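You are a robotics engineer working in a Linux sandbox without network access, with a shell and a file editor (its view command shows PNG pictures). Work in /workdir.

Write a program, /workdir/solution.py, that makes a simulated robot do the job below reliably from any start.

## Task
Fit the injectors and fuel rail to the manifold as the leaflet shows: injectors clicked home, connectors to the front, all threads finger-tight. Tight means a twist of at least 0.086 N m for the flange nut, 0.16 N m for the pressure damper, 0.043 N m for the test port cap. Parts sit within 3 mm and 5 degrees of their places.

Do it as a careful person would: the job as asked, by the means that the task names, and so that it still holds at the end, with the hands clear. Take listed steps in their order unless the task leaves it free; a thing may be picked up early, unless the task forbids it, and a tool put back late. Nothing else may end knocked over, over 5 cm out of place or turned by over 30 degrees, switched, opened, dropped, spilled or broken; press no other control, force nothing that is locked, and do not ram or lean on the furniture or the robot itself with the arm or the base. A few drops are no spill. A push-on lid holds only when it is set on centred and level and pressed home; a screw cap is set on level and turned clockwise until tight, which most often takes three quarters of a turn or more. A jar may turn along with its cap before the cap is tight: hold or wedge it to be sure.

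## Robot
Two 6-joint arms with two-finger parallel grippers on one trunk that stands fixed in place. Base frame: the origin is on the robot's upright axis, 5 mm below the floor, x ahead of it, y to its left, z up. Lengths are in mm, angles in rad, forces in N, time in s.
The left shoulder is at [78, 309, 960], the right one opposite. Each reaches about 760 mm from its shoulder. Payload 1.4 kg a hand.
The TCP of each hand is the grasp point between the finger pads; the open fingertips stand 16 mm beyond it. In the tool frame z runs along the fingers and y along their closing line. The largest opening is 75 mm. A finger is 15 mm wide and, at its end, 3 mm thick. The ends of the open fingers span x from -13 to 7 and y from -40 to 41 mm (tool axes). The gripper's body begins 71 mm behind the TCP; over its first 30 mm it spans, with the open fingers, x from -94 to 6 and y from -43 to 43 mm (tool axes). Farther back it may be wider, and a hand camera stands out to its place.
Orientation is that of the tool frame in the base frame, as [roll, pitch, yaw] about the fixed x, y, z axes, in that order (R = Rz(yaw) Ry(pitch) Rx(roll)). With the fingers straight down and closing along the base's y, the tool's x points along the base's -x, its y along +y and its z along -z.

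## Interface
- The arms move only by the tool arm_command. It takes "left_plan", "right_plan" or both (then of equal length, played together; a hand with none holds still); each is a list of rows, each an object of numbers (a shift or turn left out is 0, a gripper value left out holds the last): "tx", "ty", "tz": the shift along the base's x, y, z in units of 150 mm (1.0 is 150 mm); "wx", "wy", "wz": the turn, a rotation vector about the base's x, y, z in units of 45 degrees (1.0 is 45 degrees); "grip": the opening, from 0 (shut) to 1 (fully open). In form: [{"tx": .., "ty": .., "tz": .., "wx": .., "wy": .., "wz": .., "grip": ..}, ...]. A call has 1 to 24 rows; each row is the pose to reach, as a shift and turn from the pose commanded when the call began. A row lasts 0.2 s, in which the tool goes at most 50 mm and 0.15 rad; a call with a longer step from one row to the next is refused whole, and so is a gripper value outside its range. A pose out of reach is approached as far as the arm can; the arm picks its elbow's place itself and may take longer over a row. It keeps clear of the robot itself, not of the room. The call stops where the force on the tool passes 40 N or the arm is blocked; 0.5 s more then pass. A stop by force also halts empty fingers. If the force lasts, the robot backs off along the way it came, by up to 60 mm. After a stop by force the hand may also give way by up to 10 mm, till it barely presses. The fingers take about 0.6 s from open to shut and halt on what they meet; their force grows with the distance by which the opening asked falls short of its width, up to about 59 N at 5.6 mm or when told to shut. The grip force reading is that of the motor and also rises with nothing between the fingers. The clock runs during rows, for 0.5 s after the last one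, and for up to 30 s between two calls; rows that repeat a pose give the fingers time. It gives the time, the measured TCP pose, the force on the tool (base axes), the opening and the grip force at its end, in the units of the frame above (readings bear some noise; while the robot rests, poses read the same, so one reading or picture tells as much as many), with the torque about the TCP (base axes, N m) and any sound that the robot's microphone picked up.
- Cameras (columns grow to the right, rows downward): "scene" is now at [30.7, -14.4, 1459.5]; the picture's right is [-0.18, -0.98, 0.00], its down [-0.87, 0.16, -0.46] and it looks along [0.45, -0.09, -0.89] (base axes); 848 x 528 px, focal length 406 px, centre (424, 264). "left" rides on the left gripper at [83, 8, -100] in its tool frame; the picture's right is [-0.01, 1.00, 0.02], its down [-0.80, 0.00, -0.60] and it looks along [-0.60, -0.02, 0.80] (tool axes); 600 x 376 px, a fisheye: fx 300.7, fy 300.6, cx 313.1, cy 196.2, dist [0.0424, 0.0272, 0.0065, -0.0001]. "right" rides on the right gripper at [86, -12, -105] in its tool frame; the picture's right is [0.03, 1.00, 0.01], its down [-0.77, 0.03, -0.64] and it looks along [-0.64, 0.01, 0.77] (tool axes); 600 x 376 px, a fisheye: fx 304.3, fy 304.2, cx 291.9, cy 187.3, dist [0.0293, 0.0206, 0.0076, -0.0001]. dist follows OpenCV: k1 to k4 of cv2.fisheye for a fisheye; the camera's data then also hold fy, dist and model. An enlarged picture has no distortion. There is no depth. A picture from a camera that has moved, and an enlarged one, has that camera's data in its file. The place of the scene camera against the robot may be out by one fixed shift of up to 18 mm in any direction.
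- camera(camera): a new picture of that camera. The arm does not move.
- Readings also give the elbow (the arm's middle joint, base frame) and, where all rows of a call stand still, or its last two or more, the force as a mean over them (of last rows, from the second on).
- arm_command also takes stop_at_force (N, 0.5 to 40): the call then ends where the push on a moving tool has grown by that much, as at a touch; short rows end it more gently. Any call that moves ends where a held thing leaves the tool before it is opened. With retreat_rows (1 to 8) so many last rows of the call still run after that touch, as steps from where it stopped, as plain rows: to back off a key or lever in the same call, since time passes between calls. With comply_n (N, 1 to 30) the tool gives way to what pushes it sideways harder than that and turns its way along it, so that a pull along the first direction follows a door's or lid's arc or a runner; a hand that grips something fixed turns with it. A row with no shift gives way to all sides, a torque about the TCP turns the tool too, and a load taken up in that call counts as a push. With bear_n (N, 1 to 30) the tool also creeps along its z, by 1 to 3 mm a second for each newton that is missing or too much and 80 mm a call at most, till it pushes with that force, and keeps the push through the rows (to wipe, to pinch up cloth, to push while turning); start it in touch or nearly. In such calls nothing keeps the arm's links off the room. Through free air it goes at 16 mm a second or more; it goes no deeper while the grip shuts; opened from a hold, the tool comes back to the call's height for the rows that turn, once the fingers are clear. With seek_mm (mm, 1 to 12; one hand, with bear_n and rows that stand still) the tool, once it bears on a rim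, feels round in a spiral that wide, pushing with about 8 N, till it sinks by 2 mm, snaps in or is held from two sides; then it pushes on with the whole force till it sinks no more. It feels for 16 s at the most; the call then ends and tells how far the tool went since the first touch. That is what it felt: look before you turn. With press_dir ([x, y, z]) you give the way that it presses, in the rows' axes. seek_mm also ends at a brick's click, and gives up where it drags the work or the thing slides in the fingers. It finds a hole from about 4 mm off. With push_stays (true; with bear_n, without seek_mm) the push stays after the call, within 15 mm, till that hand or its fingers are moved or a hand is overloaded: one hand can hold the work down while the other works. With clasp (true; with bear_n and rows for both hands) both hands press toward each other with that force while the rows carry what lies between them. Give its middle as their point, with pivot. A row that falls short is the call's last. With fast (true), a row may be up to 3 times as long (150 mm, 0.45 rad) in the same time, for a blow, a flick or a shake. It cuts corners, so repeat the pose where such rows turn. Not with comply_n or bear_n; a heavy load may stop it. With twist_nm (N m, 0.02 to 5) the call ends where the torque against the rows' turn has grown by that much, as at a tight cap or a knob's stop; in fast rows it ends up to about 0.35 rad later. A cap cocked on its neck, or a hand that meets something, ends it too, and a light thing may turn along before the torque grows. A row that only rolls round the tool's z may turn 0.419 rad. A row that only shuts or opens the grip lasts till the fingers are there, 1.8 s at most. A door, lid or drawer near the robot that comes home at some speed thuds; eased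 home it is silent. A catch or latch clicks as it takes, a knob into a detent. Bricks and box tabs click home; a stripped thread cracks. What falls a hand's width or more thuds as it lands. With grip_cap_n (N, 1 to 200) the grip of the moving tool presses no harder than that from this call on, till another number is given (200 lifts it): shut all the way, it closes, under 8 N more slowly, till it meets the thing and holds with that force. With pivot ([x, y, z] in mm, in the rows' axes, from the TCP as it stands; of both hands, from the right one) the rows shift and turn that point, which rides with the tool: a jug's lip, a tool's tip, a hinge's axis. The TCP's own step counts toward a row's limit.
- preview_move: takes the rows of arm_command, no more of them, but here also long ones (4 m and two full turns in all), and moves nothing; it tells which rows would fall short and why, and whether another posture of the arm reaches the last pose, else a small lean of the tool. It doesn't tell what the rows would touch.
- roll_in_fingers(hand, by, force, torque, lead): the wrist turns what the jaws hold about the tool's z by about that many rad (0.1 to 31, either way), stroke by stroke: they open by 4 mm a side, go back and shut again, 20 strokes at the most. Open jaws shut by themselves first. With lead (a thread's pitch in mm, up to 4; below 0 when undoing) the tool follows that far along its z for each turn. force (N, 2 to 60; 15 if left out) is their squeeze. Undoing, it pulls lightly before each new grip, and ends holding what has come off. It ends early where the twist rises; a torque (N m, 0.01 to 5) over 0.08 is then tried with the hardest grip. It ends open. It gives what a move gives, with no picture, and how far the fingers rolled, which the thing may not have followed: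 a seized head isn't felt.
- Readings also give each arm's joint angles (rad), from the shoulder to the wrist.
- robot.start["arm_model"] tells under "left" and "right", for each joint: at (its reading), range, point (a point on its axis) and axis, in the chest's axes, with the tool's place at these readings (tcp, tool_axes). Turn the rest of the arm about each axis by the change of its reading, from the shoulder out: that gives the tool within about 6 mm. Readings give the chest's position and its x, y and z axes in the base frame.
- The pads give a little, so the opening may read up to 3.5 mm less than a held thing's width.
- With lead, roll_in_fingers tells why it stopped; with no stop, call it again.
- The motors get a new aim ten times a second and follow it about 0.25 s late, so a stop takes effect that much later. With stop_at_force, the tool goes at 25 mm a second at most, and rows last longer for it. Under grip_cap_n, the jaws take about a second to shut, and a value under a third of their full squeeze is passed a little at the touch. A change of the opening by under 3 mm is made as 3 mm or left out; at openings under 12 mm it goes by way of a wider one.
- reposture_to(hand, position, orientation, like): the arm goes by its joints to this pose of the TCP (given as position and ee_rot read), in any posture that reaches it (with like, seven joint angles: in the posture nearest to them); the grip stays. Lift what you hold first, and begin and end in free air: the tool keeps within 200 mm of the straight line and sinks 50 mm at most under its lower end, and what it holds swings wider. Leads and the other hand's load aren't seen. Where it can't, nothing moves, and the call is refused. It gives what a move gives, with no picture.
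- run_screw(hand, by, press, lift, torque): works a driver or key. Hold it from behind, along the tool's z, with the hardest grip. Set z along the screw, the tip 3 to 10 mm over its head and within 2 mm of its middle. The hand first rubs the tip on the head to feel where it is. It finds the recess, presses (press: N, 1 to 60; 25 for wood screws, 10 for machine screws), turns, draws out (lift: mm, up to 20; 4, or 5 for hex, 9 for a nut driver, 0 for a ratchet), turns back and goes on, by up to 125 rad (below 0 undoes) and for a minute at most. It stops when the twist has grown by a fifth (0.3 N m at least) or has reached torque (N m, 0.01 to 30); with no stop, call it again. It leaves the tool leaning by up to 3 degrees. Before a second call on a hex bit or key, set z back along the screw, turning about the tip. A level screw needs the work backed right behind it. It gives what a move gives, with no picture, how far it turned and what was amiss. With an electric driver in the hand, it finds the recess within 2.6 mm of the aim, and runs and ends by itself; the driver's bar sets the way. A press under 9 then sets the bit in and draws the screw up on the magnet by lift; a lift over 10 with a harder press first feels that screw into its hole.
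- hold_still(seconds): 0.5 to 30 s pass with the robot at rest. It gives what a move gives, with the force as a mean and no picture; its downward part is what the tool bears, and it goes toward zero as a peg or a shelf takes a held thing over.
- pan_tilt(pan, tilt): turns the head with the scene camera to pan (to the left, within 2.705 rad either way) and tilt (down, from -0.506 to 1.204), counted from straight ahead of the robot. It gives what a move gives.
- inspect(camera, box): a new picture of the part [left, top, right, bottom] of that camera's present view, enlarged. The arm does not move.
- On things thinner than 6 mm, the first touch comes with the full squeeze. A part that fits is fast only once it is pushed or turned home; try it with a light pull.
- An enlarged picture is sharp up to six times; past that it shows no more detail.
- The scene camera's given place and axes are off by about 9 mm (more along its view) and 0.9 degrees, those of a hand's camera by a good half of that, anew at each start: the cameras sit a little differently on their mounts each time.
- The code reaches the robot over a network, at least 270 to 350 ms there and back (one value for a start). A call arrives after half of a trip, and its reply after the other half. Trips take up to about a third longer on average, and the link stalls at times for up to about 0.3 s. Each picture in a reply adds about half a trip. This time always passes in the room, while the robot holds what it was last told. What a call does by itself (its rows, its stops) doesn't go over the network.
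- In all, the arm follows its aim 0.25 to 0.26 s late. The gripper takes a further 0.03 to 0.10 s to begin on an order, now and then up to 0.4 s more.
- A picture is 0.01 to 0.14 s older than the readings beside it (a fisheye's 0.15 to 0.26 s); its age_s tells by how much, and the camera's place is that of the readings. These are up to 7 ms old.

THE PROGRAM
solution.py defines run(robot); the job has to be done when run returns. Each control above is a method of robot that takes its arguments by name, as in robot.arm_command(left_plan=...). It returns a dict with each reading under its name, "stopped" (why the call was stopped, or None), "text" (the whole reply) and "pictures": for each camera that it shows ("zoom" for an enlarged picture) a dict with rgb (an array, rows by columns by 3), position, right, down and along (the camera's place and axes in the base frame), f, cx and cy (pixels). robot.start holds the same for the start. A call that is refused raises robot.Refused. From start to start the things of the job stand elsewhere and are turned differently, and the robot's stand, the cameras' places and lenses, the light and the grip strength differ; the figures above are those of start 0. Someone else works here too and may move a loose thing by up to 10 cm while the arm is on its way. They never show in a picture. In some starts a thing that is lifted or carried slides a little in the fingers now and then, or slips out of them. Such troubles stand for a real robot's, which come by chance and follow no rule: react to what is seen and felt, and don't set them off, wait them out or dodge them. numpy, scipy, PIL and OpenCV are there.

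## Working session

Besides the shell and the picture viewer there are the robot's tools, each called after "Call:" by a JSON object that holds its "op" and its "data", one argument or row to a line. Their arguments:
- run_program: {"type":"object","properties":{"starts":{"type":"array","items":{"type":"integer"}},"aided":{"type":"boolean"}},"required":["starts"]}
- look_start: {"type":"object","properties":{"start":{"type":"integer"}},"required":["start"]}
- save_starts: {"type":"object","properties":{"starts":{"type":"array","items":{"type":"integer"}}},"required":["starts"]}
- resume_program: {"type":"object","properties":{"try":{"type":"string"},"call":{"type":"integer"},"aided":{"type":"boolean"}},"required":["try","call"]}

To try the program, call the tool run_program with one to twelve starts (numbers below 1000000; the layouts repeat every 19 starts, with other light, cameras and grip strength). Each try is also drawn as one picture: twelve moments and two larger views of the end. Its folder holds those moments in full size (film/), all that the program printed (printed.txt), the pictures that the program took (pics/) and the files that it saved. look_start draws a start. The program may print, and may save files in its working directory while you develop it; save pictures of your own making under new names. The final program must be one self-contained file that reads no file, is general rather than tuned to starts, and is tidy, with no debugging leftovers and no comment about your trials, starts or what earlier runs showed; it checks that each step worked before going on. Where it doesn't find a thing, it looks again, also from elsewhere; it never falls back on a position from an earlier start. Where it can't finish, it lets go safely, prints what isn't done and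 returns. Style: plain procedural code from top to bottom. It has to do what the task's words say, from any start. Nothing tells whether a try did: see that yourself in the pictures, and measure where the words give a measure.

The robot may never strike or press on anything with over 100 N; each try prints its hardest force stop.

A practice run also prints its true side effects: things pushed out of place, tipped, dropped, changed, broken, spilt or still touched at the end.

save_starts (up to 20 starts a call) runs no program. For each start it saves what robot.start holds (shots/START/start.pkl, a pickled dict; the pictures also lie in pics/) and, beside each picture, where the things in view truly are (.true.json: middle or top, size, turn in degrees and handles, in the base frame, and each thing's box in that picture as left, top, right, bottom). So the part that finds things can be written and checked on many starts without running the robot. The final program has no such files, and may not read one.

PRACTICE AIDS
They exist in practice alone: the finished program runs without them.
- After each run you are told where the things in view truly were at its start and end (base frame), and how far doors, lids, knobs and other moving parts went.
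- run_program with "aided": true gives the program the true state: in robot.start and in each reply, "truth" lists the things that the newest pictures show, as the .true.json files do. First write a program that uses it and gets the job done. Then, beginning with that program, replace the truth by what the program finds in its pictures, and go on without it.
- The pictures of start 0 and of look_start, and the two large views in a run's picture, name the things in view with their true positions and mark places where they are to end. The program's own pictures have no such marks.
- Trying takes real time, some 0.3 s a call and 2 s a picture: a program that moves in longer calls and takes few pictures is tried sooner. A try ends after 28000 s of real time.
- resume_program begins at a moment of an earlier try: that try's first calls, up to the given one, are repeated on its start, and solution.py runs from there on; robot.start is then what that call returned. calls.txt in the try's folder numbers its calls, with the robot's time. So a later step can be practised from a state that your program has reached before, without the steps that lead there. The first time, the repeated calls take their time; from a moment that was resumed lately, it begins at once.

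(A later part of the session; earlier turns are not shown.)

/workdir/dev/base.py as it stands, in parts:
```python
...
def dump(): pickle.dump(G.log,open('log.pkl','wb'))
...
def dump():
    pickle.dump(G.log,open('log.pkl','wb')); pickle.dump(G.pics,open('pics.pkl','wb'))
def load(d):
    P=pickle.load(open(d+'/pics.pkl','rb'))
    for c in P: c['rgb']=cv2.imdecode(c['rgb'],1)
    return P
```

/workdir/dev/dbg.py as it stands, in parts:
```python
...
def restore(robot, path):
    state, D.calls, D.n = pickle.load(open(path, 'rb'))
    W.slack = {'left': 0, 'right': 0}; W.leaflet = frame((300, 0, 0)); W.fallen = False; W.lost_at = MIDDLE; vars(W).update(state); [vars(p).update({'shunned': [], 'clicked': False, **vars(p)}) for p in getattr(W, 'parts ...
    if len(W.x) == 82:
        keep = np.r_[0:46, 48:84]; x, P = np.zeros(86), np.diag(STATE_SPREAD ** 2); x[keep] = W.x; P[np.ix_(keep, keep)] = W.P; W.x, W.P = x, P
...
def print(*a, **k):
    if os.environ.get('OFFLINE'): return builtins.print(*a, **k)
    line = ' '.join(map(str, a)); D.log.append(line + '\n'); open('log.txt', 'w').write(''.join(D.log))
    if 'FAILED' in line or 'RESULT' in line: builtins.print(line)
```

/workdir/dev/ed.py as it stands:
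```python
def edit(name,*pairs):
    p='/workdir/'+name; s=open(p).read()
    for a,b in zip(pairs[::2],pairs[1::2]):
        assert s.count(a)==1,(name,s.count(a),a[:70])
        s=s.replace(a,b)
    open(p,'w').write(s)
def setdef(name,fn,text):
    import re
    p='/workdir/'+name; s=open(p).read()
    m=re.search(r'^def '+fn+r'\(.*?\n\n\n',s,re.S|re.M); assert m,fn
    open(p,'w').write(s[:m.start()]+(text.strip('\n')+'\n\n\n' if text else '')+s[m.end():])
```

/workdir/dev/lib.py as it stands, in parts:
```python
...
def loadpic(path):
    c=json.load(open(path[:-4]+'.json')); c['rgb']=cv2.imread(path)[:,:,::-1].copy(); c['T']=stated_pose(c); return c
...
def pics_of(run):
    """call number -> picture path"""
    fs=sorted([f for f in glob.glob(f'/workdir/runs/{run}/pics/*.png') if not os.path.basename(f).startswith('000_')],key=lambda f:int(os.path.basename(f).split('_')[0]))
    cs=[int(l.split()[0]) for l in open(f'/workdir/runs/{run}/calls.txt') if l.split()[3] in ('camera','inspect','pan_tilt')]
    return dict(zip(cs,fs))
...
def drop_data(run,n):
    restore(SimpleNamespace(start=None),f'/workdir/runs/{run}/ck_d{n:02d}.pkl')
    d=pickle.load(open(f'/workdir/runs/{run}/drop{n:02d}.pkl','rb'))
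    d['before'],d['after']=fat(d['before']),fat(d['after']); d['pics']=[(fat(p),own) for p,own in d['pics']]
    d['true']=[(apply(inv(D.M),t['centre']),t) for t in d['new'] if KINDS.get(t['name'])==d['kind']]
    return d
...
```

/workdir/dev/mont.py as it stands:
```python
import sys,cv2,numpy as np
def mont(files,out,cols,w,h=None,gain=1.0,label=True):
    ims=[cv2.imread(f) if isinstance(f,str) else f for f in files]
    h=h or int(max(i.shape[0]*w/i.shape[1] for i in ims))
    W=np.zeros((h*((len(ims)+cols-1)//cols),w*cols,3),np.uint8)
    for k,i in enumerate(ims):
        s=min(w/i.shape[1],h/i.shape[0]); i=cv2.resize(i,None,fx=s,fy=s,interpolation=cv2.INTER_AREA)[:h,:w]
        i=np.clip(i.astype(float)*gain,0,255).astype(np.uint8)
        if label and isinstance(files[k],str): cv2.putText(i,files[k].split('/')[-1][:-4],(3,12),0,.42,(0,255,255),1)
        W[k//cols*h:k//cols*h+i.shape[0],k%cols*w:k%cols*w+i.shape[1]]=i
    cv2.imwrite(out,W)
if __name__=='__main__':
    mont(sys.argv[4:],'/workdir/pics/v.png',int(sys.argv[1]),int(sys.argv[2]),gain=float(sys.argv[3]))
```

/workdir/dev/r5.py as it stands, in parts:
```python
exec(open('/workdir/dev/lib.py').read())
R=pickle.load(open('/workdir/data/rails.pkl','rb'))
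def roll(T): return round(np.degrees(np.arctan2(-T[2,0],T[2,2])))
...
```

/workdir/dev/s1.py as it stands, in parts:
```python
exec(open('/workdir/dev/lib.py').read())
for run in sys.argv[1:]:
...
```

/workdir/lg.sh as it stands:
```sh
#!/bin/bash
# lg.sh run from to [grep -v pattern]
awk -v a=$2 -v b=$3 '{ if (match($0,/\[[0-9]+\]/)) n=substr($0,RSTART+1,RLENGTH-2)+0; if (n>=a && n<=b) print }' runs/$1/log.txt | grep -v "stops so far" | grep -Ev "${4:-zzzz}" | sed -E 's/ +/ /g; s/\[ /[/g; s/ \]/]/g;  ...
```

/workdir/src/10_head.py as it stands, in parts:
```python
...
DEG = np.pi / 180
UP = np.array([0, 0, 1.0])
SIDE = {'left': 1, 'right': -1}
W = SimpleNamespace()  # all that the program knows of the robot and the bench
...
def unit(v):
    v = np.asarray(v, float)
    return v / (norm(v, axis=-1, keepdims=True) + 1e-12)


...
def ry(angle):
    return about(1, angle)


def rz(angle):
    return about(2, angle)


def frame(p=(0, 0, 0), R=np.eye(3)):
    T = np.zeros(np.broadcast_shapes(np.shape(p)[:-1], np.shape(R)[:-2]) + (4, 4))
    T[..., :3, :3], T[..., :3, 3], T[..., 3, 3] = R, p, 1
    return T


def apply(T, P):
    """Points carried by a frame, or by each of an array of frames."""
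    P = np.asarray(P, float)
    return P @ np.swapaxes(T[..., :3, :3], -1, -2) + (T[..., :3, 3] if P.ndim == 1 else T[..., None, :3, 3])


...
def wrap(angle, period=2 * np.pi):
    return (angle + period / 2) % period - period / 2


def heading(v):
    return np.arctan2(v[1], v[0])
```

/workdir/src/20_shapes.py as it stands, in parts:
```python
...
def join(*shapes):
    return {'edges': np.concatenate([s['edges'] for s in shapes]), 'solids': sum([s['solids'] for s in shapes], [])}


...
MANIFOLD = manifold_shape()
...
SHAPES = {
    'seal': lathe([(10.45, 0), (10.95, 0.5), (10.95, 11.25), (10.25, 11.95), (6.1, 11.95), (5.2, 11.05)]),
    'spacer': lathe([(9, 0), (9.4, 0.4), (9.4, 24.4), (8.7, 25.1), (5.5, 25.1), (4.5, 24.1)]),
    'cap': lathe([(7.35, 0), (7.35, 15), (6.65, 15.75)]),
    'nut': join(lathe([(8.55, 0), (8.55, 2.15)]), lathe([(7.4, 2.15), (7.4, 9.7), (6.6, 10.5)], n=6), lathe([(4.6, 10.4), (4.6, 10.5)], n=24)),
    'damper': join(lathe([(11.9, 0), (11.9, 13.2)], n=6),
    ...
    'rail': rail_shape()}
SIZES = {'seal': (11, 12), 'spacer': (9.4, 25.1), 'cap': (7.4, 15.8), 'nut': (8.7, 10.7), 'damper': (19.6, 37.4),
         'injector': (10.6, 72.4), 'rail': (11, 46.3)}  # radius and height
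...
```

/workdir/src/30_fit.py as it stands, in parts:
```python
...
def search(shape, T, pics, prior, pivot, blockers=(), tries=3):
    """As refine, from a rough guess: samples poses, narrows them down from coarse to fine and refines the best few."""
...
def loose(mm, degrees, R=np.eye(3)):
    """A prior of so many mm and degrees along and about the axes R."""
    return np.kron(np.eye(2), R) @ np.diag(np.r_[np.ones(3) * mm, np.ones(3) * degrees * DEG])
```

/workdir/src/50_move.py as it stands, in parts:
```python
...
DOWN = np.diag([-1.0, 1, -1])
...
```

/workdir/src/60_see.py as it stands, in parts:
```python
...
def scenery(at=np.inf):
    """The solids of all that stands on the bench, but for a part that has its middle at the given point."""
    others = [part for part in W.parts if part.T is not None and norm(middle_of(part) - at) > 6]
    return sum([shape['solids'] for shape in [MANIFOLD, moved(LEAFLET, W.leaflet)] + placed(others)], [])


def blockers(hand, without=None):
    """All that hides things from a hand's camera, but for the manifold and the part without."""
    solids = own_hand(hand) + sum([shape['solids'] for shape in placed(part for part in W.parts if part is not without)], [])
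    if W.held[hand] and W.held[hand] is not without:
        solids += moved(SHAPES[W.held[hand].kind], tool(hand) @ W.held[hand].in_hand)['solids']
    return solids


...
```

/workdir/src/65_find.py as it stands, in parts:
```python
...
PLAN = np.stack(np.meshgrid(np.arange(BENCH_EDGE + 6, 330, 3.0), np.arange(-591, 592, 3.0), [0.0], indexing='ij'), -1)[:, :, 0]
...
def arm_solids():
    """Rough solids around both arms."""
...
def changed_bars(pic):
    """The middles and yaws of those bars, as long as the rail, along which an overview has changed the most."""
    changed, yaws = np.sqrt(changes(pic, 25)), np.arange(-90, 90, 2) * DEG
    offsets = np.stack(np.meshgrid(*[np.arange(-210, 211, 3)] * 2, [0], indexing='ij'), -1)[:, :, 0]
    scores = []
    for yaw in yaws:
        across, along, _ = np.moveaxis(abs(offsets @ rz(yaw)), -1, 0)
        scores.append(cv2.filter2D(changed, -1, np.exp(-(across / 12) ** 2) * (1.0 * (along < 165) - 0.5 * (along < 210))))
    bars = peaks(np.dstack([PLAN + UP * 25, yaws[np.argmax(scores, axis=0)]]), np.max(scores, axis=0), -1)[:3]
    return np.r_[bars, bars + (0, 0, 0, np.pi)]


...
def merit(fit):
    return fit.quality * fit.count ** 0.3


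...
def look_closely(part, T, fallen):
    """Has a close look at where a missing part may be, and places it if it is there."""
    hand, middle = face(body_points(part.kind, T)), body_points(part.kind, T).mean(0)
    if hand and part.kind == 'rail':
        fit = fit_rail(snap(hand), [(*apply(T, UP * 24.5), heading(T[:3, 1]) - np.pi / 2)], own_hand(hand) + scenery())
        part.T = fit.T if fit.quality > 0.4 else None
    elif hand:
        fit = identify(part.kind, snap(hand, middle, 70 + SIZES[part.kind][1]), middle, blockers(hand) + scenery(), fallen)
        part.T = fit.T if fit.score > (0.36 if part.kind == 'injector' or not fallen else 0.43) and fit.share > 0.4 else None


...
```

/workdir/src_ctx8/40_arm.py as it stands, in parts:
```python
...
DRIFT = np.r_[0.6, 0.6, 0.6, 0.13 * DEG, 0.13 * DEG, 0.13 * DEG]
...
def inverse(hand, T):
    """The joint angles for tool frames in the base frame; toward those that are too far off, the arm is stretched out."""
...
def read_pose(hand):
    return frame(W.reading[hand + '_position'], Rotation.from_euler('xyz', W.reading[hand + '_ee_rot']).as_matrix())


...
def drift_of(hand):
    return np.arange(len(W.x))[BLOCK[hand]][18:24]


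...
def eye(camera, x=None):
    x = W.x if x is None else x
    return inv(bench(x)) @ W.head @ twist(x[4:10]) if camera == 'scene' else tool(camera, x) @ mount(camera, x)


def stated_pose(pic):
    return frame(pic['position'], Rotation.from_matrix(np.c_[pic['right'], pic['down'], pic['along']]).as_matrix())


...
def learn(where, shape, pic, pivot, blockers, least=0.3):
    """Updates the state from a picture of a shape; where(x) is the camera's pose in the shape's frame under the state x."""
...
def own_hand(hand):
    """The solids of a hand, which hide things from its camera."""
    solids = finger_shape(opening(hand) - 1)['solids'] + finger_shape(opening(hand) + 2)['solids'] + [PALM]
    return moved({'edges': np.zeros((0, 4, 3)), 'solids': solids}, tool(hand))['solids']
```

```bash
cd /workdir && cat >> dev/lib.py <<'E'
def hand_pic(path,pivot=None,width=75):
    hand='left' if 'left' in os.path.basename(path) else 'right'
    pic=loadpic(path); T=stated_pose(pic)@inv(W.mounts[hand])
    W.reading[hand+'_position'],W.reading[hand+'_ee_rot']=T[:3,3],Rotation.from_matrix(T[:3,:3]).as_euler('xyz')
    W.reading[hand+'_joint angles']=np.insert(inverse(hand,T),2,0); W.reading[hand+'_gripper_width']=width
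    d=drift_of(hand); W.x[d]=0; W.P[d]=0; W.P[:,d]=0; W.P[d,d]=DRIFT**2
    if pivot is not None: learn(lambda x: eye(hand,x),MANIFOLD,pic,pivot,blockers(hand),0.38)
    pic['T']=eye(hand); return hand,pic
E
cat > dev/s2.py <<'E'
exec(open('/workdir/dev/lib.py').read())
import re
out=[]
for f in sorted(glob.glob('/workdir/runs/052*/log.txt')):
    run=f.split('/')[-2]; ps=pics_of(run)
    for m in re.finditer(r'\[(\d+)\] XDROP (\d) rail',open(f).read()):
        c,n=int(m[1]),int(m[2])
        restore(SimpleNamespace(start=None),f'/workdir/runs/{run}/ck_d{n:02d}.pkl')
        W.held=dict.fromkeys(SIDE)
        sc=[k for k in sorted(ps) if 'scene' in ps[k]]
        a=[k for k in sc if k<c][-1]; b=[k for k in sc if k>c]
        if not b: continue
        b=b[0]
        A,B=loadpic(ps[a]),loadpic(ps[b]); A['T']=B['T']=eye('scene'); W.before=A
        for h in SIDE:
            T=frame((130, 550 * SIDE[h], 1030), rz(1.3 * SIDE[h]) @ DOWN)
            W.reading[h+'_position'],W.reading[h+'_ee_rot']=T[:3,3],Rotation.from_matrix(T[:3,:3]).as_euler('xyz'); W.reading[h+'_elbow']=np.array([85,330*SIDE[h],1222.])
        bars=changed_bars(B); s1=arm_solids()+scenery()
        nxt=[k for k in sorted(ps) if k>b][1]
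        hand,H=hand_pic(ps[nxt],bars[0][:3])
        for p in (B,H):
            for k in [k for k in p if k=='tones' or isinstance(k,tuple)]: del p[k]
        out.append(dict(name=f'{run[-3:]}_{n}',scene=B,bars=bars,s1=s1,hand=H,s2=own_hand(hand)+scenery()))
        print(out[-1]['name'],c,b,nxt,flush=True)
pickle.dump(out,open('/workdir/data/rails.pkl','wb'))
E
python dev/s2.py | tr '\n' ';'
```

```text
(no output)
```

```bash
cd /workdir && ls runs/052_start114/pics | tail -5; grep -h "XDROP . rail" runs/052_start114/log.txt; python -c "
exec(open('/workdir/dev/lib.py').read())
ps=pics_of('052_start114'); print([(k,os.path.basename(v)) for k,v in ps.items() if 590<k<630])"
```

```text
969_zoom.png
986_right.json
986_right.png
987_zoom.json
987_zoom.png
[611] XDROP 1 rail 6/9 [  3.   4. 157.]
[659] XDROP 2 rail 9/38 [-41. 228. 140.]
[(593, '646_right.png'), (594, '647_zoom.png'), (596, '649_zoom.png'), (599, '652_right.png'), (600, '653_right.png'), (604, '657_right.png'), (615, '668_right.png'), (616, '669_right.png'), (617, '670_right.png'), (618, '671_right.png'), (619, '672_right.png'), (621, '674_zoom.png'), (623, '677_right.png'), (624, '678_right.png'), (628, '682_left.png'), (629, '683_left.png')]
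```

```bash
cd /workdir && sed -i "s/sc=\[k for k in sorted(ps) if 'scene' in ps\[k\]\]/sc=[k for k in sorted(ps) if json.load(open(ps[k][:-4]+'.json'))['position'][2]>1400]/" dev/s2.py && python dev/s2.py | tr '\n' ';'
```

```text
111_1 467 478 481;113_1 610 620 625;113_2 659 670 673;114_1 611 621 624;114_2 659 670 674;120_1 508 517 521;120_2 533 542 546;121_1 391 400 404;121_2 437 448 451;123_1 422 431 435;  [449] learn q=0.34 n=778 |x|=1.7 [-0.52 -0.69  0.46 -0.08  0.08 -0.16] sd [0.13 0.24 0.21] REJECTED;123_2 449 458 462;124_1 551 560 563;124_2 600 611 615;125_1 467 477 480;125_2 522 532 535;126_1 488 500 503;126_2 520 530 533;133_1 635 645 648;133_2 696 706 709;
```

```bash
cd /workdir && cat > dev/s3.py <<'E'
exec(open('/workdir/dev/lib.py').read())
data=pickle.load(open('/workdir/data/rails.pkl','rb'))
E=SHAPES['rail']['edges']; FEAT={**SHAPES['rail'],'edges':E[norm(E[:,0]-E[:,1],axis=1)<100]}
def desc(T):
    yaw=heading(T[:3,1])-np.pi/2; R=rz(-yaw)@T[:3,:3]
    return f'yaw {wrap(yaw)/DEG:4.0f} roll {np.arctan2(R[0,2],R[2,2])/DEG:4.0f}'
def cands(pic,bars,solids,n=6):
    fits=[]
    for *middle,yaw in bars:
        prior=loose((6,12,8),(2.5,10,1.5),rz(yaw))
        for R in rz(yaw)@ry(np.arange(12)*np.pi/6):
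            fits.append((search(SHAPES['rail'],frame(middle-R@UP*24.5,R),[pic],prior,np.array(middle),solids,1),prior))
    fits.sort(key=lambda e:-merit(e[0]))
    out=[]
    for fit,prior in fits[:n]:
        fit=search(SHAPES['rail'],fit.T,[pic],prior*0.7,apply(fit.T,UP*24.5),solids)
        f=search(FEAT,fit.T,[pic],loose((0.7,8,0.7),(0.2,3,0.2),fit.T[:3,:3]),apply(fit.T,UP*24.5),solids,2)
        out.append((fit,f))
    return out
res={}
for d in data[int(sys.argv[1])::2]:
    cs=cands(d['scene'],d['bars'],d['s1'])
    a=max(cs,key=lambda c:merit(c[0])); b=max(cs,key=lambda c:merit(c[1]))
    T=b[1].T; yaw=heading(T[:3,1])-np.pi/2
    ch=cands(d['hand'],[(*apply(T,UP*24.5),yaw+k*np.pi) for k in (0,1)],d['s2'])
    c=max(ch,key=lambda c:merit(c[0])); e=max(ch,key=lambda c:merit(c[1]))
    print(d['name'],' | '.join(f'{desc(x[1].T)} q {x[0].quality:.2f} f {x[1].quality:.2f}' for x in (a,b,c,e)),flush=True)
    res[d['name']]=(cs,ch)
pickle.dump(res,open(f'/workdir/data/rails_res{sys.argv[1]}.pkl','wb'))
E
export OMP_NUM_THREADS=1 OPENBLAS_NUM_THREADS=1; time (python dev/s3.py 0 > /tmp/a0 & python dev/s3.py 1 > /tmp/a1; wait); sort /tmp/a0 /tmp/a1
```

```text
111_1 yaw  177 roll  180 q 0.50 f 0.20 | yaw -180 roll    2 q 0.48 f 0.25 | yaw   -0 roll    0 q 0.60 f 0.53 | yaw   -0 roll   -0 q 0.59 f 0.57
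113_1 yaw    1 roll    0 q 0.66 f 0.51 | yaw    1 roll    0 q 0.66 f 0.51 | yaw    0 roll   -0 q 0.68 f 0.51 | yaw    0 roll   -0 q 0.68 f 0.53
113_2 yaw -179 roll  124 q 0.59 f 0.33 | yaw -180 roll  -53 q 0.53 f 0.31 | yaw -180 roll  -71 q 0.28 f 0.19 | yaw  180 roll  -73 q 0.21 f 0.20
114_1 yaw    1 roll    0 q 0.63 f 0.51 | yaw    1 roll    0 q 0.63 f 0.51 | yaw    1 roll    0 q 0.64 f 0.49 | yaw    1 roll    0 q 0.64 f 0.50
114_2 yaw  180 roll  123 q 0.60 f 0.31 | yaw   -0 roll -122 q 0.52 f 0.33 | yaw   -0 roll   97 q 0.35 f 0.12 | yaw   -1 roll -115 q 0.32 f 0.24
120_1 yaw   -4 roll    1 q 0.60 f 0.49 | yaw   -4 roll    1 q 0.60 f 0.49 | yaw   -4 roll   -0 q 0.56 f 0.42 | yaw   -4 roll   -0 q 0.55 f 0.43
120_2 yaw    8 roll    0 q 0.63 f 0.53 | yaw    8 roll    0 q 0.63 f 0.53 | yaw    8 roll    0 q 0.61 f 0.51 | yaw    8 roll    0 q 0.61 f 0.51
121_1 yaw    3 roll -106 q 0.63 f 0.45 | yaw    3 roll -106 q 0.63 f 0.45 | yaw    3 roll -106 q 0.54 f 0.47 | yaw    3 roll -106 q 0.54 f 0.47
121_2 yaw -116 roll   -1 q 0.63 f 0.59 | yaw -116 roll   -1 q 0.63 f 0.60 | yaw -116 roll    0 q 0.70 f 0.49 | yaw -116 roll    0 q 0.70 f 0.49
123_1 yaw    3 roll    1 q 0.59 f 0.43 | yaw    3 roll    1 q 0.59 f 0.43 | yaw    1 roll    0 q 0.52 f 0.46 | yaw    1 roll    0 q 0.52 f 0.46
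123_2 yaw    0 roll -117 q 0.56 f 0.32 | yaw    0 roll -117 q 0.56 f 0.32 | yaw   -0 roll   66 q 0.52 f 0.07 | yaw    0 roll  -72 q 0.39 f 0.40
124_1 yaw    0 roll  -90 q 0.64 f 0.52 | yaw    0 roll  -90 q 0.64 f 0.52 | yaw    0 roll  -91 q 0.55 f 0.40 | yaw    0 roll  -91 q 0.55 f 0.40
124_2 yaw  180 roll  120 q 0.56 f 0.24 | yaw  106 roll   -2 q 0.56 f 0.47 | yaw  106 roll   -0 q 0.61 f 0.54 | yaw  106 roll   -0 q 0.61 f 0.54
125_1 yaw    1 roll    0 q 0.63 f 0.52 | yaw    1 roll    0 q 0.63 f 0.52 | yaw    1 roll    0 q 0.56 f 0.49 | yaw    1 roll    0 q 0.56 f 0.49
125_2 yaw   39 roll  167 q 0.60 f 0.45 | yaw   39 roll  167 q 0.60 f 0.45 | yaw   38 roll  166 q 0.56 f 0.61 | yaw   38 roll  166 q 0.56 f 0.61
126_1 yaw   -2 roll    0 q 0.65 f 0.53 | yaw   -2 roll    0 q 0.65 f 0.54 | yaw   -2 roll   -0 q 0.55 f 0.54 | yaw   -2 roll   -0 q 0.55 f 0.55
126_2 yaw   -1 roll  -34 q 0.44 f 0.22 | yaw  179 roll -148 q 0.44 f 0.24 | yaw  179 roll  125 q 0.55 f 0.28 | yaw  179 roll  -50 q 0.47 f 0.28
133_1 yaw   -2 roll    0 q 0.65 f 0.53 | yaw   -2 roll    0 q 0.65 f 0.54 | yaw   -2 roll    0 q 0.64 f 0.48 | yaw   -2 roll    0 q 0.64 f 0.48
133_2 yaw   -1 roll  170 q 0.62 f 0.60 | yaw   -1 roll  170 q 0.62 f 0.60 | yaw   -1 roll  170 q 0.65 f 0.58 | yaw   -1 roll  170 q 0.65 f 0.58
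real	1m4.949s
user	2m1.731s
sys	0m0.503s
```

```bash
cd /workdir && cat > dev/s3.py <<'E'
exec(open('/workdir/dev/lib.py').read())
data=pickle.load(open('/workdir/data/rails.pkl','rb'))
E=SHAPES['rail']['edges']; FITTINGS={**SHAPES['rail'],'edges':E[norm(E[:,0]-E[:,1],axis=1)<100]}
def desc(T):
    yaw=heading(T[:3,1])-np.pi/2; R=rz(-yaw)@T[:3,:3]
    return f'{apply(T,UP*24.5).round()} yaw {wrap(yaw)/DEG:4.0f} roll {np.arctan2(R[0,2],R[2,2])/DEG:4.0f}'
def fit_rail(pic, bars, solids):
    def fitted(T, tries):
        middle, axes = apply(T, UP * 24.5), rz(heading(T[:3, 1]) - np.pi / 2)
        whole = search(SHAPES['rail'], T, [pic], loose((6, 12, 8), (2.5, 10, 1.5), axes) / tries ** 0.3, middle, solids, tries)
        fit = search(FITTINGS, whole.T, [pic], loose((0.7, 8, 0.7), (0.2, 3, 0.2), axes), middle, solids, tries)
        fit.quality = 0.7 * fit.quality + 0.3 * whole.quality
        return fit
    fits = [fitted(frame(middle - R @ UP * 24.5, R), 1) for *middle, yaw in bars for R in rz(yaw) @ ry(np.arange(12) * np.pi / 6)]
    return max((fitted(fit.T, 3) for fit in sorted(fits, key=merit)[-4:]), key=merit)
for d in data[int(sys.argv[1])::2]:
    t=time.time()
    a=fit_rail(d['scene'],d['bars'],d['s1'])
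    T=a.T; yaw=heading(T[:3,1])-np.pi/2
    b=fit_rail(d['hand'],[(*apply(T,UP*24.5),yaw+k*np.pi) for k in (0,1)],d['s2'])
    print(d['name'],' | '.join(f'{desc(x.T)} q {x.quality:.2f} {x.count}' for x in (a,b)),round(time.time()-t),flush=True)
E
export OMP_NUM_THREADS=1 OPENBLAS_NUM_THREADS=1; (python dev/s3.py 0 > /tmp/a0 & python dev/s3.py 1 > /tmp/a1; wait); sort /tmp/a0 /tmp/a1 | sed -E 's/ +/ /g'
```

```text
111_1 [-69. -2. 26.] yaw -179 roll 1 q 0.31 325 | [-68. -1. 25.] yaw -0 roll -0 q 0.58 101 8
113_1 [-49. -11. 27.] yaw 1 roll 0 q 0.55 312 | [-48. -11. 25.] yaw 0 roll -0 q 0.57 148 9
113_2 [-44. 10. 38.] yaw 0 roll -124 q 0.41 296 | [-33. 13. 30.] yaw -179 roll -71 q 0.21 252 9
114_1 [-53. -0. 26.] yaw 1 roll 0 q 0.54 295 | [-53. -1. 25.] yaw 1 roll 0 q 0.54 246 9
114_2 [-42. 6. 36.] yaw -0 roll -123 q 0.39 285 | [-27. 33. 21.] yaw 179 roll -56 q 0.26 219 8
120_1 [-62. 3. 25.] yaw -4 roll 1 q 0.52 292 | [-62. 2. 25.] yaw -4 roll -0 q 0.46 233 9
120_2 [-64. 12. 24.] yaw 8 roll 0 q 0.56 311 | [-66. 12. 25.] yaw 8 roll 0 q 0.54 160 9
121_1 [-58. -4. 14.] yaw 3 roll -106 q 0.50 282 | [-58. -4. 13.] yaw 3 roll -106 q 0.49 288 9
121_2 [ 40. -295. 23.] yaw -116 roll -1 q 0.61 233 | [ 39. -296. 25.] yaw -116 roll -0 q 0.55 94 9
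123_1 [-73. 3. 30.] yaw 3 roll 1 q 0.48 299 | [-70. 3. 25.] yaw 1 roll 0 q 0.48 216 9
123_2 [46. 19. 23.] yaw 1 roll -122 q 0.44 155 | [46. 11. 27.] yaw 1 roll -156 q 0.28 29 9
124_1 [-58. 0. 10.] yaw 0 roll -90 q 0.56 304 | [-58. 1. 11.] yaw 0 roll -91 q 0.45 325 9
124_2 [ 80. 339. 20.] yaw 106 roll -1 q 0.51 258 | [ 77. 338. 25.] yaw 106 roll -0 q 0.56 336 9
125_1 [-45. -11. 25.] yaw 1 roll 1 q 0.55 287 | [-45. -12. 24.] yaw 1 roll -0 q 0.51 243 9
125_2 [-101. -203. 21.] yaw 39 roll 167 q 0.50 294 | [-101. -203. 21.] yaw 38 roll 166 q 0.59 145 8
126_1 [-58. -21. 25.] yaw -2 roll 0 q 0.57 300 | [-58. -21. 24.] yaw -2 roll -0 q 0.56 143 9
126_2 [-33. -14. 22.] yaw -2 roll -122 q 0.33 279 | [-32. -14. 21.] yaw 179 roll -52 q 0.35 175 8
133_1 [-60. 4. 25.] yaw -2 roll 0 q 0.57 292 | [-60. 4. 25.] yaw -2 roll 0 q 0.52 288 9
133_2 [-43. -2. 22.] yaw -1 roll 170 q 0.61 300 | [-42. -1. 20.] yaw -1 roll 170 q 0.61 128 8
```

```bash
cd /workdir && sed -i "s/a=\[k for k in sc if k<c\]\[-1\]; b=/a=[k for k in sc if k<c][-1] if n==1 else a; b=/" dev/s2.py && python dev/s2.py >/dev/null; export OMP_NUM_THREADS=1 OPENBLAS_NUM_THREADS=1; (python dev/s3.py 0 > /tmp/a0 & python dev/s3.py 1 > /tmp/a1; wait); sort /tmp/a0 /tmp/a1 | sed -E 's/ +/ /g' | grep _2; python - <<'E'
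exec(open('/workdir/dev/lib.py').read())
data=pickle.load(open('/workdir/data/rails.pkl','rb'))
fs=[]
for d in data:
    if d['name'] in ('113_2','123_2','126_2','111_1'):
        fs.append(f'/tmp/{d["name"]}.png'); cv2.imwrite(fs[-1],d['scene']['rgb'][:,:,::-1])
os.system('python dev/mont.py 2 640 1.2 '+' '.join(fs))
E
```

```text
113_2 [ 83. -127. 21.] yaw -2 roll -131 q 0.34 167 | [ 90. -133. 30.] yaw -4 roll -140 q 0.28 143 8
114_2 [-96. 289. 21.] yaw 134 roll -79 q 0.39 250 | [-95. 289. 27.] yaw 135 roll 36 q 0.65 89 8
120_2 [-66. 12. 27.] yaw 9 roll 1 q 0.55 310 | [-66. 12. 25.] yaw 8 roll 0 q 0.54 160 8
121_2 [ 40. -295. 23.] yaw -116 roll -1 q 0.61 233 | [ 39. -296. 25.] yaw -116 roll -0 q 0.55 94 8
123_2 [ 48. -31. 20.] yaw -1 roll -122 q 0.39 141 | [ 51. -52. 31.] yaw -180 roll -180 q 0.32 64 8
124_2 [ 80. 339. 20.] yaw 106 roll -1 q 0.51 258 | [ 77. 338. 25.] yaw 106 roll -0 q 0.56 336 9
125_2 [-101. -203. 22.] yaw 39 roll 167 q 0.47 278 | [-101. -203. 21.] yaw 38 roll 166 q 0.60 145 8
126_2 [-62. -15. 10.] yaw 3 roll -90 q 0.53 302 | [-63. -15. 11.] yaw 3 roll -90 q 0.54 139 8
133_2 [-43. -2. 22.] yaw -1 roll 170 q 0.61 302 | [-42. -1. 20.] yaw -1 roll 170 q 0.61 129 8
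```

View /workdir/pics/v.png

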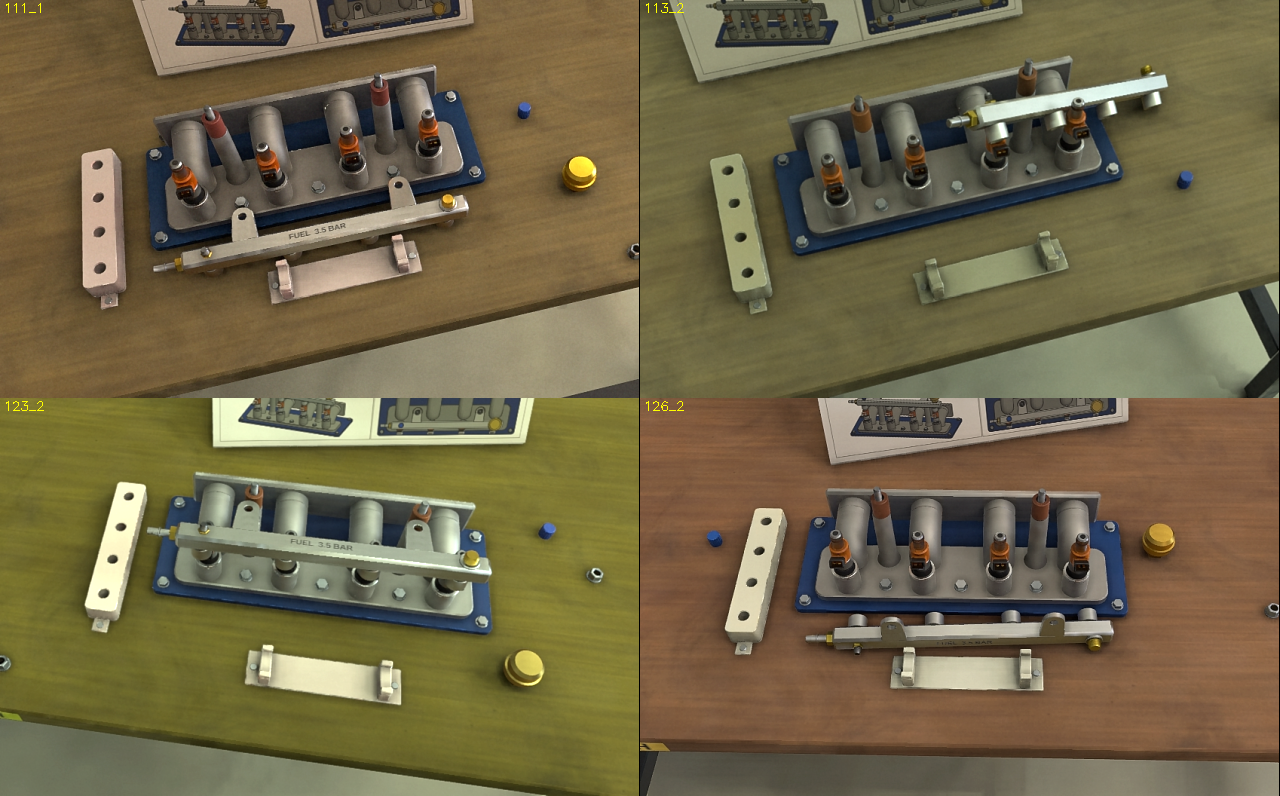

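```bash
cd /workdir && cp -r src src_ctx9 && cat > /tmp/e.py <<'E'
exec(open('/workdir/dev/ed.py').read())
setdef('src/65_find.py','fit_rail','''def fit_rail(pic, bars, solids):
    """The best fit of the rail along one of some bars. Its fittings, more than its long edges, tell which way round and up it lies."""
    def fitted(T, tries):
        middle, axes = apply(T, UP * 24.5), rz(heading(T[:3, 1]) - np.pi / 2)
        whole = search(SHAPES['rail'], T, [pic], loose((6, 12, 8), (2.5, 10, 1.5), axes) / tries ** 0.3, middle, solids, tries)
        fit = search(FITTINGS, whole.T, [pic], loose((0.7, 12, 0.7), (0.2, 3, 0.2), axes), middle, solids, tries)
        fit.quality = 0.7 * fit.quality + 0.3 * whole.quality
        return fit

    turns = (rz(np.array([0, np.pi]))[:, None] @ ry(np.arange(12) * np.pi / 6)).reshape(-1, 3, 3)
    fits = [fitted(frame(middle - R @ UP * 24.5, R), 1) for *middle, yaw in bars for R in rz(yaw) @ turns]
    return max((fitted(fit.T, 3) for fit in sorted(fits, key=merit)[-4:]), key=merit)
''')
edit('src/65_find.py',"    return np.r_[bars, bars + (0, 0, 0, np.pi)]\n","    toward = np.r_[unit(pic['T'][:3, 3] - bars[0, :3]), 0]\n    return np.r_[bars, bars[0] + np.outer((50, 85, 120), toward)]\n",
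 '''"""The middles and yaws of those bars, as long as the rail, along which an overview has changed the most."""''','''"""The middles and yaws of those bars, as long as the rail, along which an overview has changed the most; the first at several heights."""''',
 "fit.T if fit.quality > 0.4 else None","fit.T if fit.quality > 0.41 and fit.count > 50 else None")
edit('src/20_shapes.py',"SIZES = {","FITTINGS = {**SHAPES['rail'], 'edges': np.array([edge for edge in SHAPES['rail']['edges'] if norm(edge[0] - edge[1]) < 100])}\nSIZES = {")
E
python /tmp/e.py; python dev/s2.py >/dev/null; python - <<'E'
s=open('/workdir/dev/s3.py').read()
a=s.index('def fit_rail'); b=s.index('for d in data')
open('/workdir/dev/s3.py','w').write((s[:a]+s[b:]).replace("yaw+k*np.pi) for k in (0,1)]","yaw)]"))
E
export OMP_NUM_THREADS=1 OPENBLAS_NUM_THREADS=1; (python dev/s3.py 0 > /tmp/a0 & python dev/s3.py 1 > /tmp/a1; wait); sort /tmp/a0 /tmp/a1 | sed -E 's/ +/ /g' | grep -E "111|113|114|123"
```

```text
111_1 [-69. -2. 26.] yaw -179 roll 1 q 0.31 327 | [-68. -1. 25.] yaw -0 roll -0 q 0.58 101 14
113_1 [-49. -11. 27.] yaw 1 roll 0 q 0.56 312 | [-48. -11. 25.] yaw 0 roll -0 q 0.57 148 14
113_2 [ 83. -127. 21.] yaw -2 roll -131 q 0.34 166 | [ 87. -134. 31.] yaw 177 roll 134 q 0.30 117 13
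114_1 [-53. -0. 26.] yaw 1 roll 0 q 0.55 295 | [-53. -1. 25.] yaw 1 roll 0 q 0.54 246 14
114_2 [-95. 290. 20.] yaw 134 roll -79 q 0.39 244 | [-95. 289. 27.] yaw 135 roll 36 q 0.65 85 13
123_1 [-73. 3. 30.] yaw 3 roll 1 q 0.48 298 | [-70. 3. 25.] yaw 1 roll 0 q 0.48 217 16
123_2 [ 48. -31. 20.] yaw -1 roll -122 q 0.39 140 | [ 51. -52. 31.] yaw 180 roll -179 q 0.32 59 16
```

```bash
cd /workdir && cat > /tmp/e.py <<'E'
exec(open('/workdir/dev/ed.py').read())
edit('src/65_find.py',"    toward = np.r_[unit(pic['T'][:3, 3] - bars[0, :3]), 0]\n    return np.r_[bars, bars[0] + np.outer((50, 85, 120), toward)]\n",
"    return [bar + np.r_[nearer * unit(pic['T'][:3, 3] - bar[:3]), 0] for bar in bars for nearer in ((0, 60, 90, 120) if bar[0] > 0 and abs(bar[1]) < 250 else [0])]\n",
"has changed the most; the first at several heights.","has changed the most; by the manifold at several heights.")
E
python /tmp/e.py; python dev/s2.py >/dev/null; export OMP_NUM_THREADS=1 OPENBLAS_NUM_THREADS=1; sed -i "s/^for d in data\[/for d in [d for d in data if d['name'] in ('113_2','123_2','111_1','114_2')][/" dev/s3.py; (python dev/s3.py 0 > /tmp/a0 & python dev/s3.py 1 > /tmp/a1; wait); sort /tmp/a0 /tmp/a1 | sed -E 's/ +/ /g'
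```

```text
111_1 [-69. -2. 26.] yaw -179 roll 1 q 0.31 327 | [-68. -1. 25.] yaw -0 roll -0 q 0.58 101 8
113_2 [ 83. -127. 21.] yaw -2 roll -131 q 0.34 166 | [ 87. -134. 31.] yaw 177 roll 134 q 0.30 117 20
114_2 [-95. 290. 20.] yaw 134 roll -79 q 0.39 244 | [-95. 289. 27.] yaw 135 roll 36 q 0.65 85 8
123_2 [-20. 3. 120.] yaw 0 roll 7 q 0.54 310 | [-21. 3. 120.] yaw -0 roll 7 q 0.43 398 16
```

```bash
cd /workdir && echo B; ./lg.sh 052_start111 186 204 "Trouble:"; echo C120; ./lg.sh 052_start120 735 800 "Trouble:|held"; 
```

```text
B
 [189] held seal o34 q=0.32/0.3 n=564 [-0.0 0.0 0.0 0.0 -0.0 -0.0] w 16.7 
[189] hover err [-0.3 -0.3 -2.7 0.1 0.1 0.]
[190] bear 5 {} pad [-0.0 -131.1 56.6] F [-3.7 3.7 3.7] w 16.7 g 35.3 part [1.1 -132.0 49.0] axis [-0.4 0.2]
[191] bear 5 {} pad [-0.1 -131.1 56.3] F [-1.6 1.4 7.4] w 16.7 g 35.4 part [1.0 -132.0 48.7] axis [-0.4 0.2]
[192] text: the left tool went since the first touch: [-0.1, 0.0, -0.8]
[192] bear 6 {'seek_mm': 3} pad [-0.1 -130.8 52.6] F [-5.5 4.9 8.2] w 15.9 g 49.4 part [1.0 -131.7 45.0] axis [-0.6 0.7]
[194] glide force [-0.4 1.1 -17.2] short [-1.1 -0.1 19.0 0.1 0.0 0.0] q [0.7 1.1 0.8 0.6 1.6 0.0]
 [196] locate seal o35 q=0.3 n=248 [0.9 0.5 0.3 -0.0 1.0 -0.] [0.9 -131.4 47.7]
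[196] TROUBLE the seal did not stay where it was put ['fit_part:1921', 'let_go:1788', 'look_over:1803', 'lose:1561']
[197] stopped: stopped in row 3 (left hand): the force on the tool passed its limit at 47 N (the readings are from after the stop)
[197] TROUBLE the arm was stopped on its way ['fit_part:1913', 'look_for:1898', 'face:951', 'travel:860', 'park:855', 'swing_to:2228', 'swing_to:846']
 [203] locate seal o36 q=0.6 n=390 [-0.2 -0.9 0.8 0.2 0.4 -0.] [-0.2 -132.9 48.2]
[203] PLAN seal [-0.2 -132.9 48.2] -> [0. -132. 47.4] right cost 0.6 width 33 tilts 8 8 az -20 -20 final real 368
C120
[735] bear 4 {} pad [256.5 -349.7 1.3] F [-6.9 2.2 6.4] w 27.1 g 0.1
[735] FEEL -3.1 dF 4.5 at [249.3 -348.7]
 [738] locate nut o109 q=0.5 n=387 [0.0 2.3 1.2 -0.0 0.2 0.5] [255.3 -346.7 0.2]
[742] shut pad [256.6 -346.3 11.4] F [3.4 -1.0 0.4] w 12.0 g 32.1
[746] hover err [0.8 2.8 -10.0 -0.1 -0.1 -0.]
[750] hover err [0.9 -0.5 -5.5 0.2 -0.1 0.]
[756] hover err [0.3 -0.2 -2.3 -0.1 0.1 0.]
[757] bear 4 {} pad [40.1 -84.2 152.7] F [-0.0 -2.2 6.8] w 12.0 g 31.7 part [40.1 -85.0 142.4] axis [-0.6 -0.8]
[758] first stroke pad [48.0 -96.6 143.2] F [-1.3 -2.7 4.2] w 12.0 g 31.8 part [47.7 -96.2 132.9] axis [-2.8 0.6]
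[759] bear -3 {} pad [38.8 -96.2 147.3] F [0.6 -0.6 -1.3] w 12.0 g 32.2 part [38.0 -95.7 137.0] axis [0.1 0.5]
[764] hover err [-0.4 -12.1 -7.4 -1.3 -2.1 -0.0]
[768] hover err [0.8 0.6 -4.4 0.2 -0.1 0.]
[772] hover err [-0.9 -0.2 -2.1 -0.1 0.0 0.]
[773] bear 4 {} pad [39.7 -84.5 152.7] F [-0.3 -0.6 6.6] w 12.0 g 32.6 part [39.7 -85.3 142.3] axis [-0.5 -1.2]
[774] first stroke pad [49.1 -95.9 143.3] F [-1.6 -2.5 3.8] w 12.0 g 31.9 part [48.9 -95.4 132.9] axis [-3.4 0.7]
[775] bear -3 {} pad [39.9 -96.1 147.7] F [2.7 0.8 -1.9] w 12.0 g 31.9 part [39.1 -95.7 137.3] axis [-0.4 0.7]
[781] hover err [1.4 -12.7 -8.0 -1.4 -2.2 -0.0]
[787] hover err [0.2 -0.0 -5.0 0.2 -0.4 -0.]
[788] bear 4 {} pad [39.5 -84.8 152.8] F [0.5 -1.3 5.1] w 12.0 g 32.0 part [39.4 -85.8 142.3] axis [-0.2 -0.5]
[789] first stroke pad [49.1 -95.5 143.3] F [-1.5 -1.9 4.9] w 12.0 g 31.9 part [48.8 -94.9 132.7] axis [-3.3 0.3]
[790] bear -3 {} pad [39.1 -96.3 147.8] F [0.0 0.4 -0.6] w 12.0 g 32.0 part [38.3 -95.7 137.3] axis [-0.1 0.3]
[794] TROUBLE the nut does not go into its place ['fit_part:1917', 'bring:1880', 'set_down:1772']
[798] hover err [0.1 -0.8 -9.6 0.0 -0.0 0.]
```

```bash
cd /workdir && cat > dev/s4.py <<'E'
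import re,glob,sys,numpy as np
seats={'nutL':(38,88),'nutR':(38,-88),'cap':(0,130),'damper':(0,-136)}
rows=[]
v=lambda s:np.array([float(x) for x in s.split()])
for f in sorted(sum([glob.glob(f'runs/{p}*/log.txt') for p in sys.argv[1:]],[])):
    L=[l for l in open(f) if re.search(r'\] (bear|first stroke|PLAN)',l)]
    tilt=None
    for i,l in enumerate(L):
        if 'PLAN' in l: m=re.search(r'(left|right) cost \S+ width \S+ tilts (\S+) (\S+)',l); hand,tilt=m[1],m[3]
        if 'first stroke' in l and i+1<len(L):
            j=i-1
            while 'bear 4' in L[j-1] and 'part' in L[j-1]: j-=1
            try: P=[v(re.search(r'part \[([^]]*)\]',x)[1]) for x in (L[j],L[i-1],l,L[i+1])]
            except: continue
            F=v(re.search(r' F \[([^]]*)\]',L[i-1])[1])
            k=min(seats,key=lambda k:np.linalg.norm(P[1][:2]-seats[k])); s=np.array(seats[k])
            ok=P[3][2]<P[2][2]+2.5 and np.linalg.norm(P[3][:2]-s)<5
            rows.append((k,f.split('/')[1],hand,tilt,ok,(P[1][:2]-s).round(1),P[1][2],F,(P[2][:2]-s).round(1),P[2][2],'seek' in L[i-1],P[3][2]-P[2][2]))
for k in seats:
    R=[r for r in rows if r[0]==k]; G=[r for r in R if r[4]]
    d=np.array([np.linalg.norm(r[5]) for r in G]); z=np.array([r[6] for r in G])
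    print(k,len(G),'/',len(R),'off pct',np.percentile(d,[10,50,90,100]).round(1),'mean',np.mean([r[5] for r in G],0).round(1),'z',np.percentile(z,[0,10,50,90,100]).round(1),'after',np.percentile([np.linalg.norm(r[8]) for r in G],[50,90,100]).round(1),np.percentile([r[9] for r in G],[0,50,100]).round(1))
    for r in R:
        if not r[4]: print('   ',*r[1:4],*r[5:-1],round(r[-1],1))
E
python dev/s4.py 04[5-9] 05 | sed -E 's/ +/ /g'; python dev/mont.py 1 500 1.3 runs/052_start111/o035*
```

```text
nutL 8 / 11 off pct [0.5 0.7 2.3 2.6] mean [0.2 0.8] z [140.4 140.5 141.3 142. 142.1] after [1.7 3.6 4.3] [140. 140.6 141.8]
 052_start133 left 48 [2.3 2. ] 142.87 [ 1.65 -2.41 5.1 ] [ 1.8 -12.2] 133.23 False 6.7
 052_start133 left 48 [2.3 3. ] 142.81 [ 1.28 -1.89 5.1 ] [ 2.5 -12.4] 133.34 False 6.0
 052_start133 left 48 [1.4 2.8] 142.23 [-1.14 -0.53 4.1 ] [ 4.2 -9.6] 133.33 False 5.7
nutR 9 / 12 off pct [0.4 1.4 2.4 2.8] mean [-0.1 0.8] z [140.3 140.4 141. 141.6 141.8] after [1.5 3.5 4.2] [137.6 140.1 140.8]
 052_start120 right 48 [2.1 2.9] 142.41 [-0.08 -2.21 6.8 ] [ 9.8 -8.2] 132.96 False 4.1
 052_start120 right 48 [1.8 2.7] 142.35 [-0.37 -0.62 6.6 ] [10.9 -7.5] 132.92 False 4.4
 052_start120 right 48 [1.4 2.2] 142.33 [ 0.58 -1.37 5.1 ] [10.9 -7. ] 132.79 False 4.5
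cap 7 / 22 off pct [0.4 0.6 1.2 1.4] mean [0.1 0.4] z [139.4 139.7 140. 143.6 143.7] after [2.1 3.3 3.3] [138.8 139.2 140. ]
 052_start114 left 32 [-0. 1.9] 144.16 [ 0.49 -1.83 8.7 ] [-2.2 -5.7] 144.3 False 5.2
 052_start114 left 32 [-0.1 2.2] 145.07 [-3.39 2.01 3.1 ] [-2.5 -5.7] 144.89 False 5.6
 052_start114 left 32 [1.5 1.4] 144.66 [-0.93 1.26 5.1 ] [-7.8 -4.8] 145.0 True 6.1
 052_start114 left 32 [-0.1 0.4] 143.96 [ 1.13 -1.17 6.7 ] [-4.5 -4.9] 144.22 False 5.9
 052_start114 left 32 [-0. 0.6] 144.19 [ 0.48 -2.03 6.9 ] [-2.7 -5.2] 144.25 False 5.9
 052_start114 left 32 [0.2 2.1] 143.76 [ 0.34 -1.02 7.3 ] [-4.1 -5.8] 144.37 False 5.0
 052_start114 left 32 [-1.6 0.8] 144.66 [ 2.29 -1.94 4.7 ] [-4.8 -3.7] 144.35 False 6.2
 052_start114 left 32 [0.7 0.2] 144.04 [ 0.66 -2.34 9.1 ] [-6. -1.7] 145.4 False 6.5
 052_start114 left 32 [0.3 1.5] 144.41 [ 1.08 -1.97 7.3 ] [-2.6 -5.5] 144.02 False 5.6
 052_start114 left 32 [0.1 0.4] 144.65 [ 1.36 -2.29 7. ] [-2.7 -5.1] 144.73 False 4.7
 052_start114 left 32 [0.5 2.9] 145.21 [ 1.38 -2.09 6.6 ] [-6.3 -1.9] 145.76 False 7.1
 052_start114 left 32 [1.1 1.3] 144.76 [ 0.77 -2.15 6.1 ] [-4.1 -5.6] 144.37 False 6.0
 052_start114 left 32 [-0.3 0.8] 145.28 [ 1.44 -1.09 4.2 ] [-3.3 -4.8] 144.98 False 4.4
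 052_start114 left 32 [0. 1.2] 145.0 [ 1.72 -1.31 7.6 ] [-2.1 -5.2] 144.64 False 4.8
 052_start114 left 32 [0.4 0.3] 145.22 [ 1.9 -1.72 5.1 ] [-3.1 -5.3] 144.5 False 6.0
damper 7 / 7 off pct [0.8 1.4 3.5 3.6] mean [-0.2 1.7] z [140. 140. 140.3 141. 141.2] after [2.6 3.9 5. ] [139.5 140.1 141.1]
```

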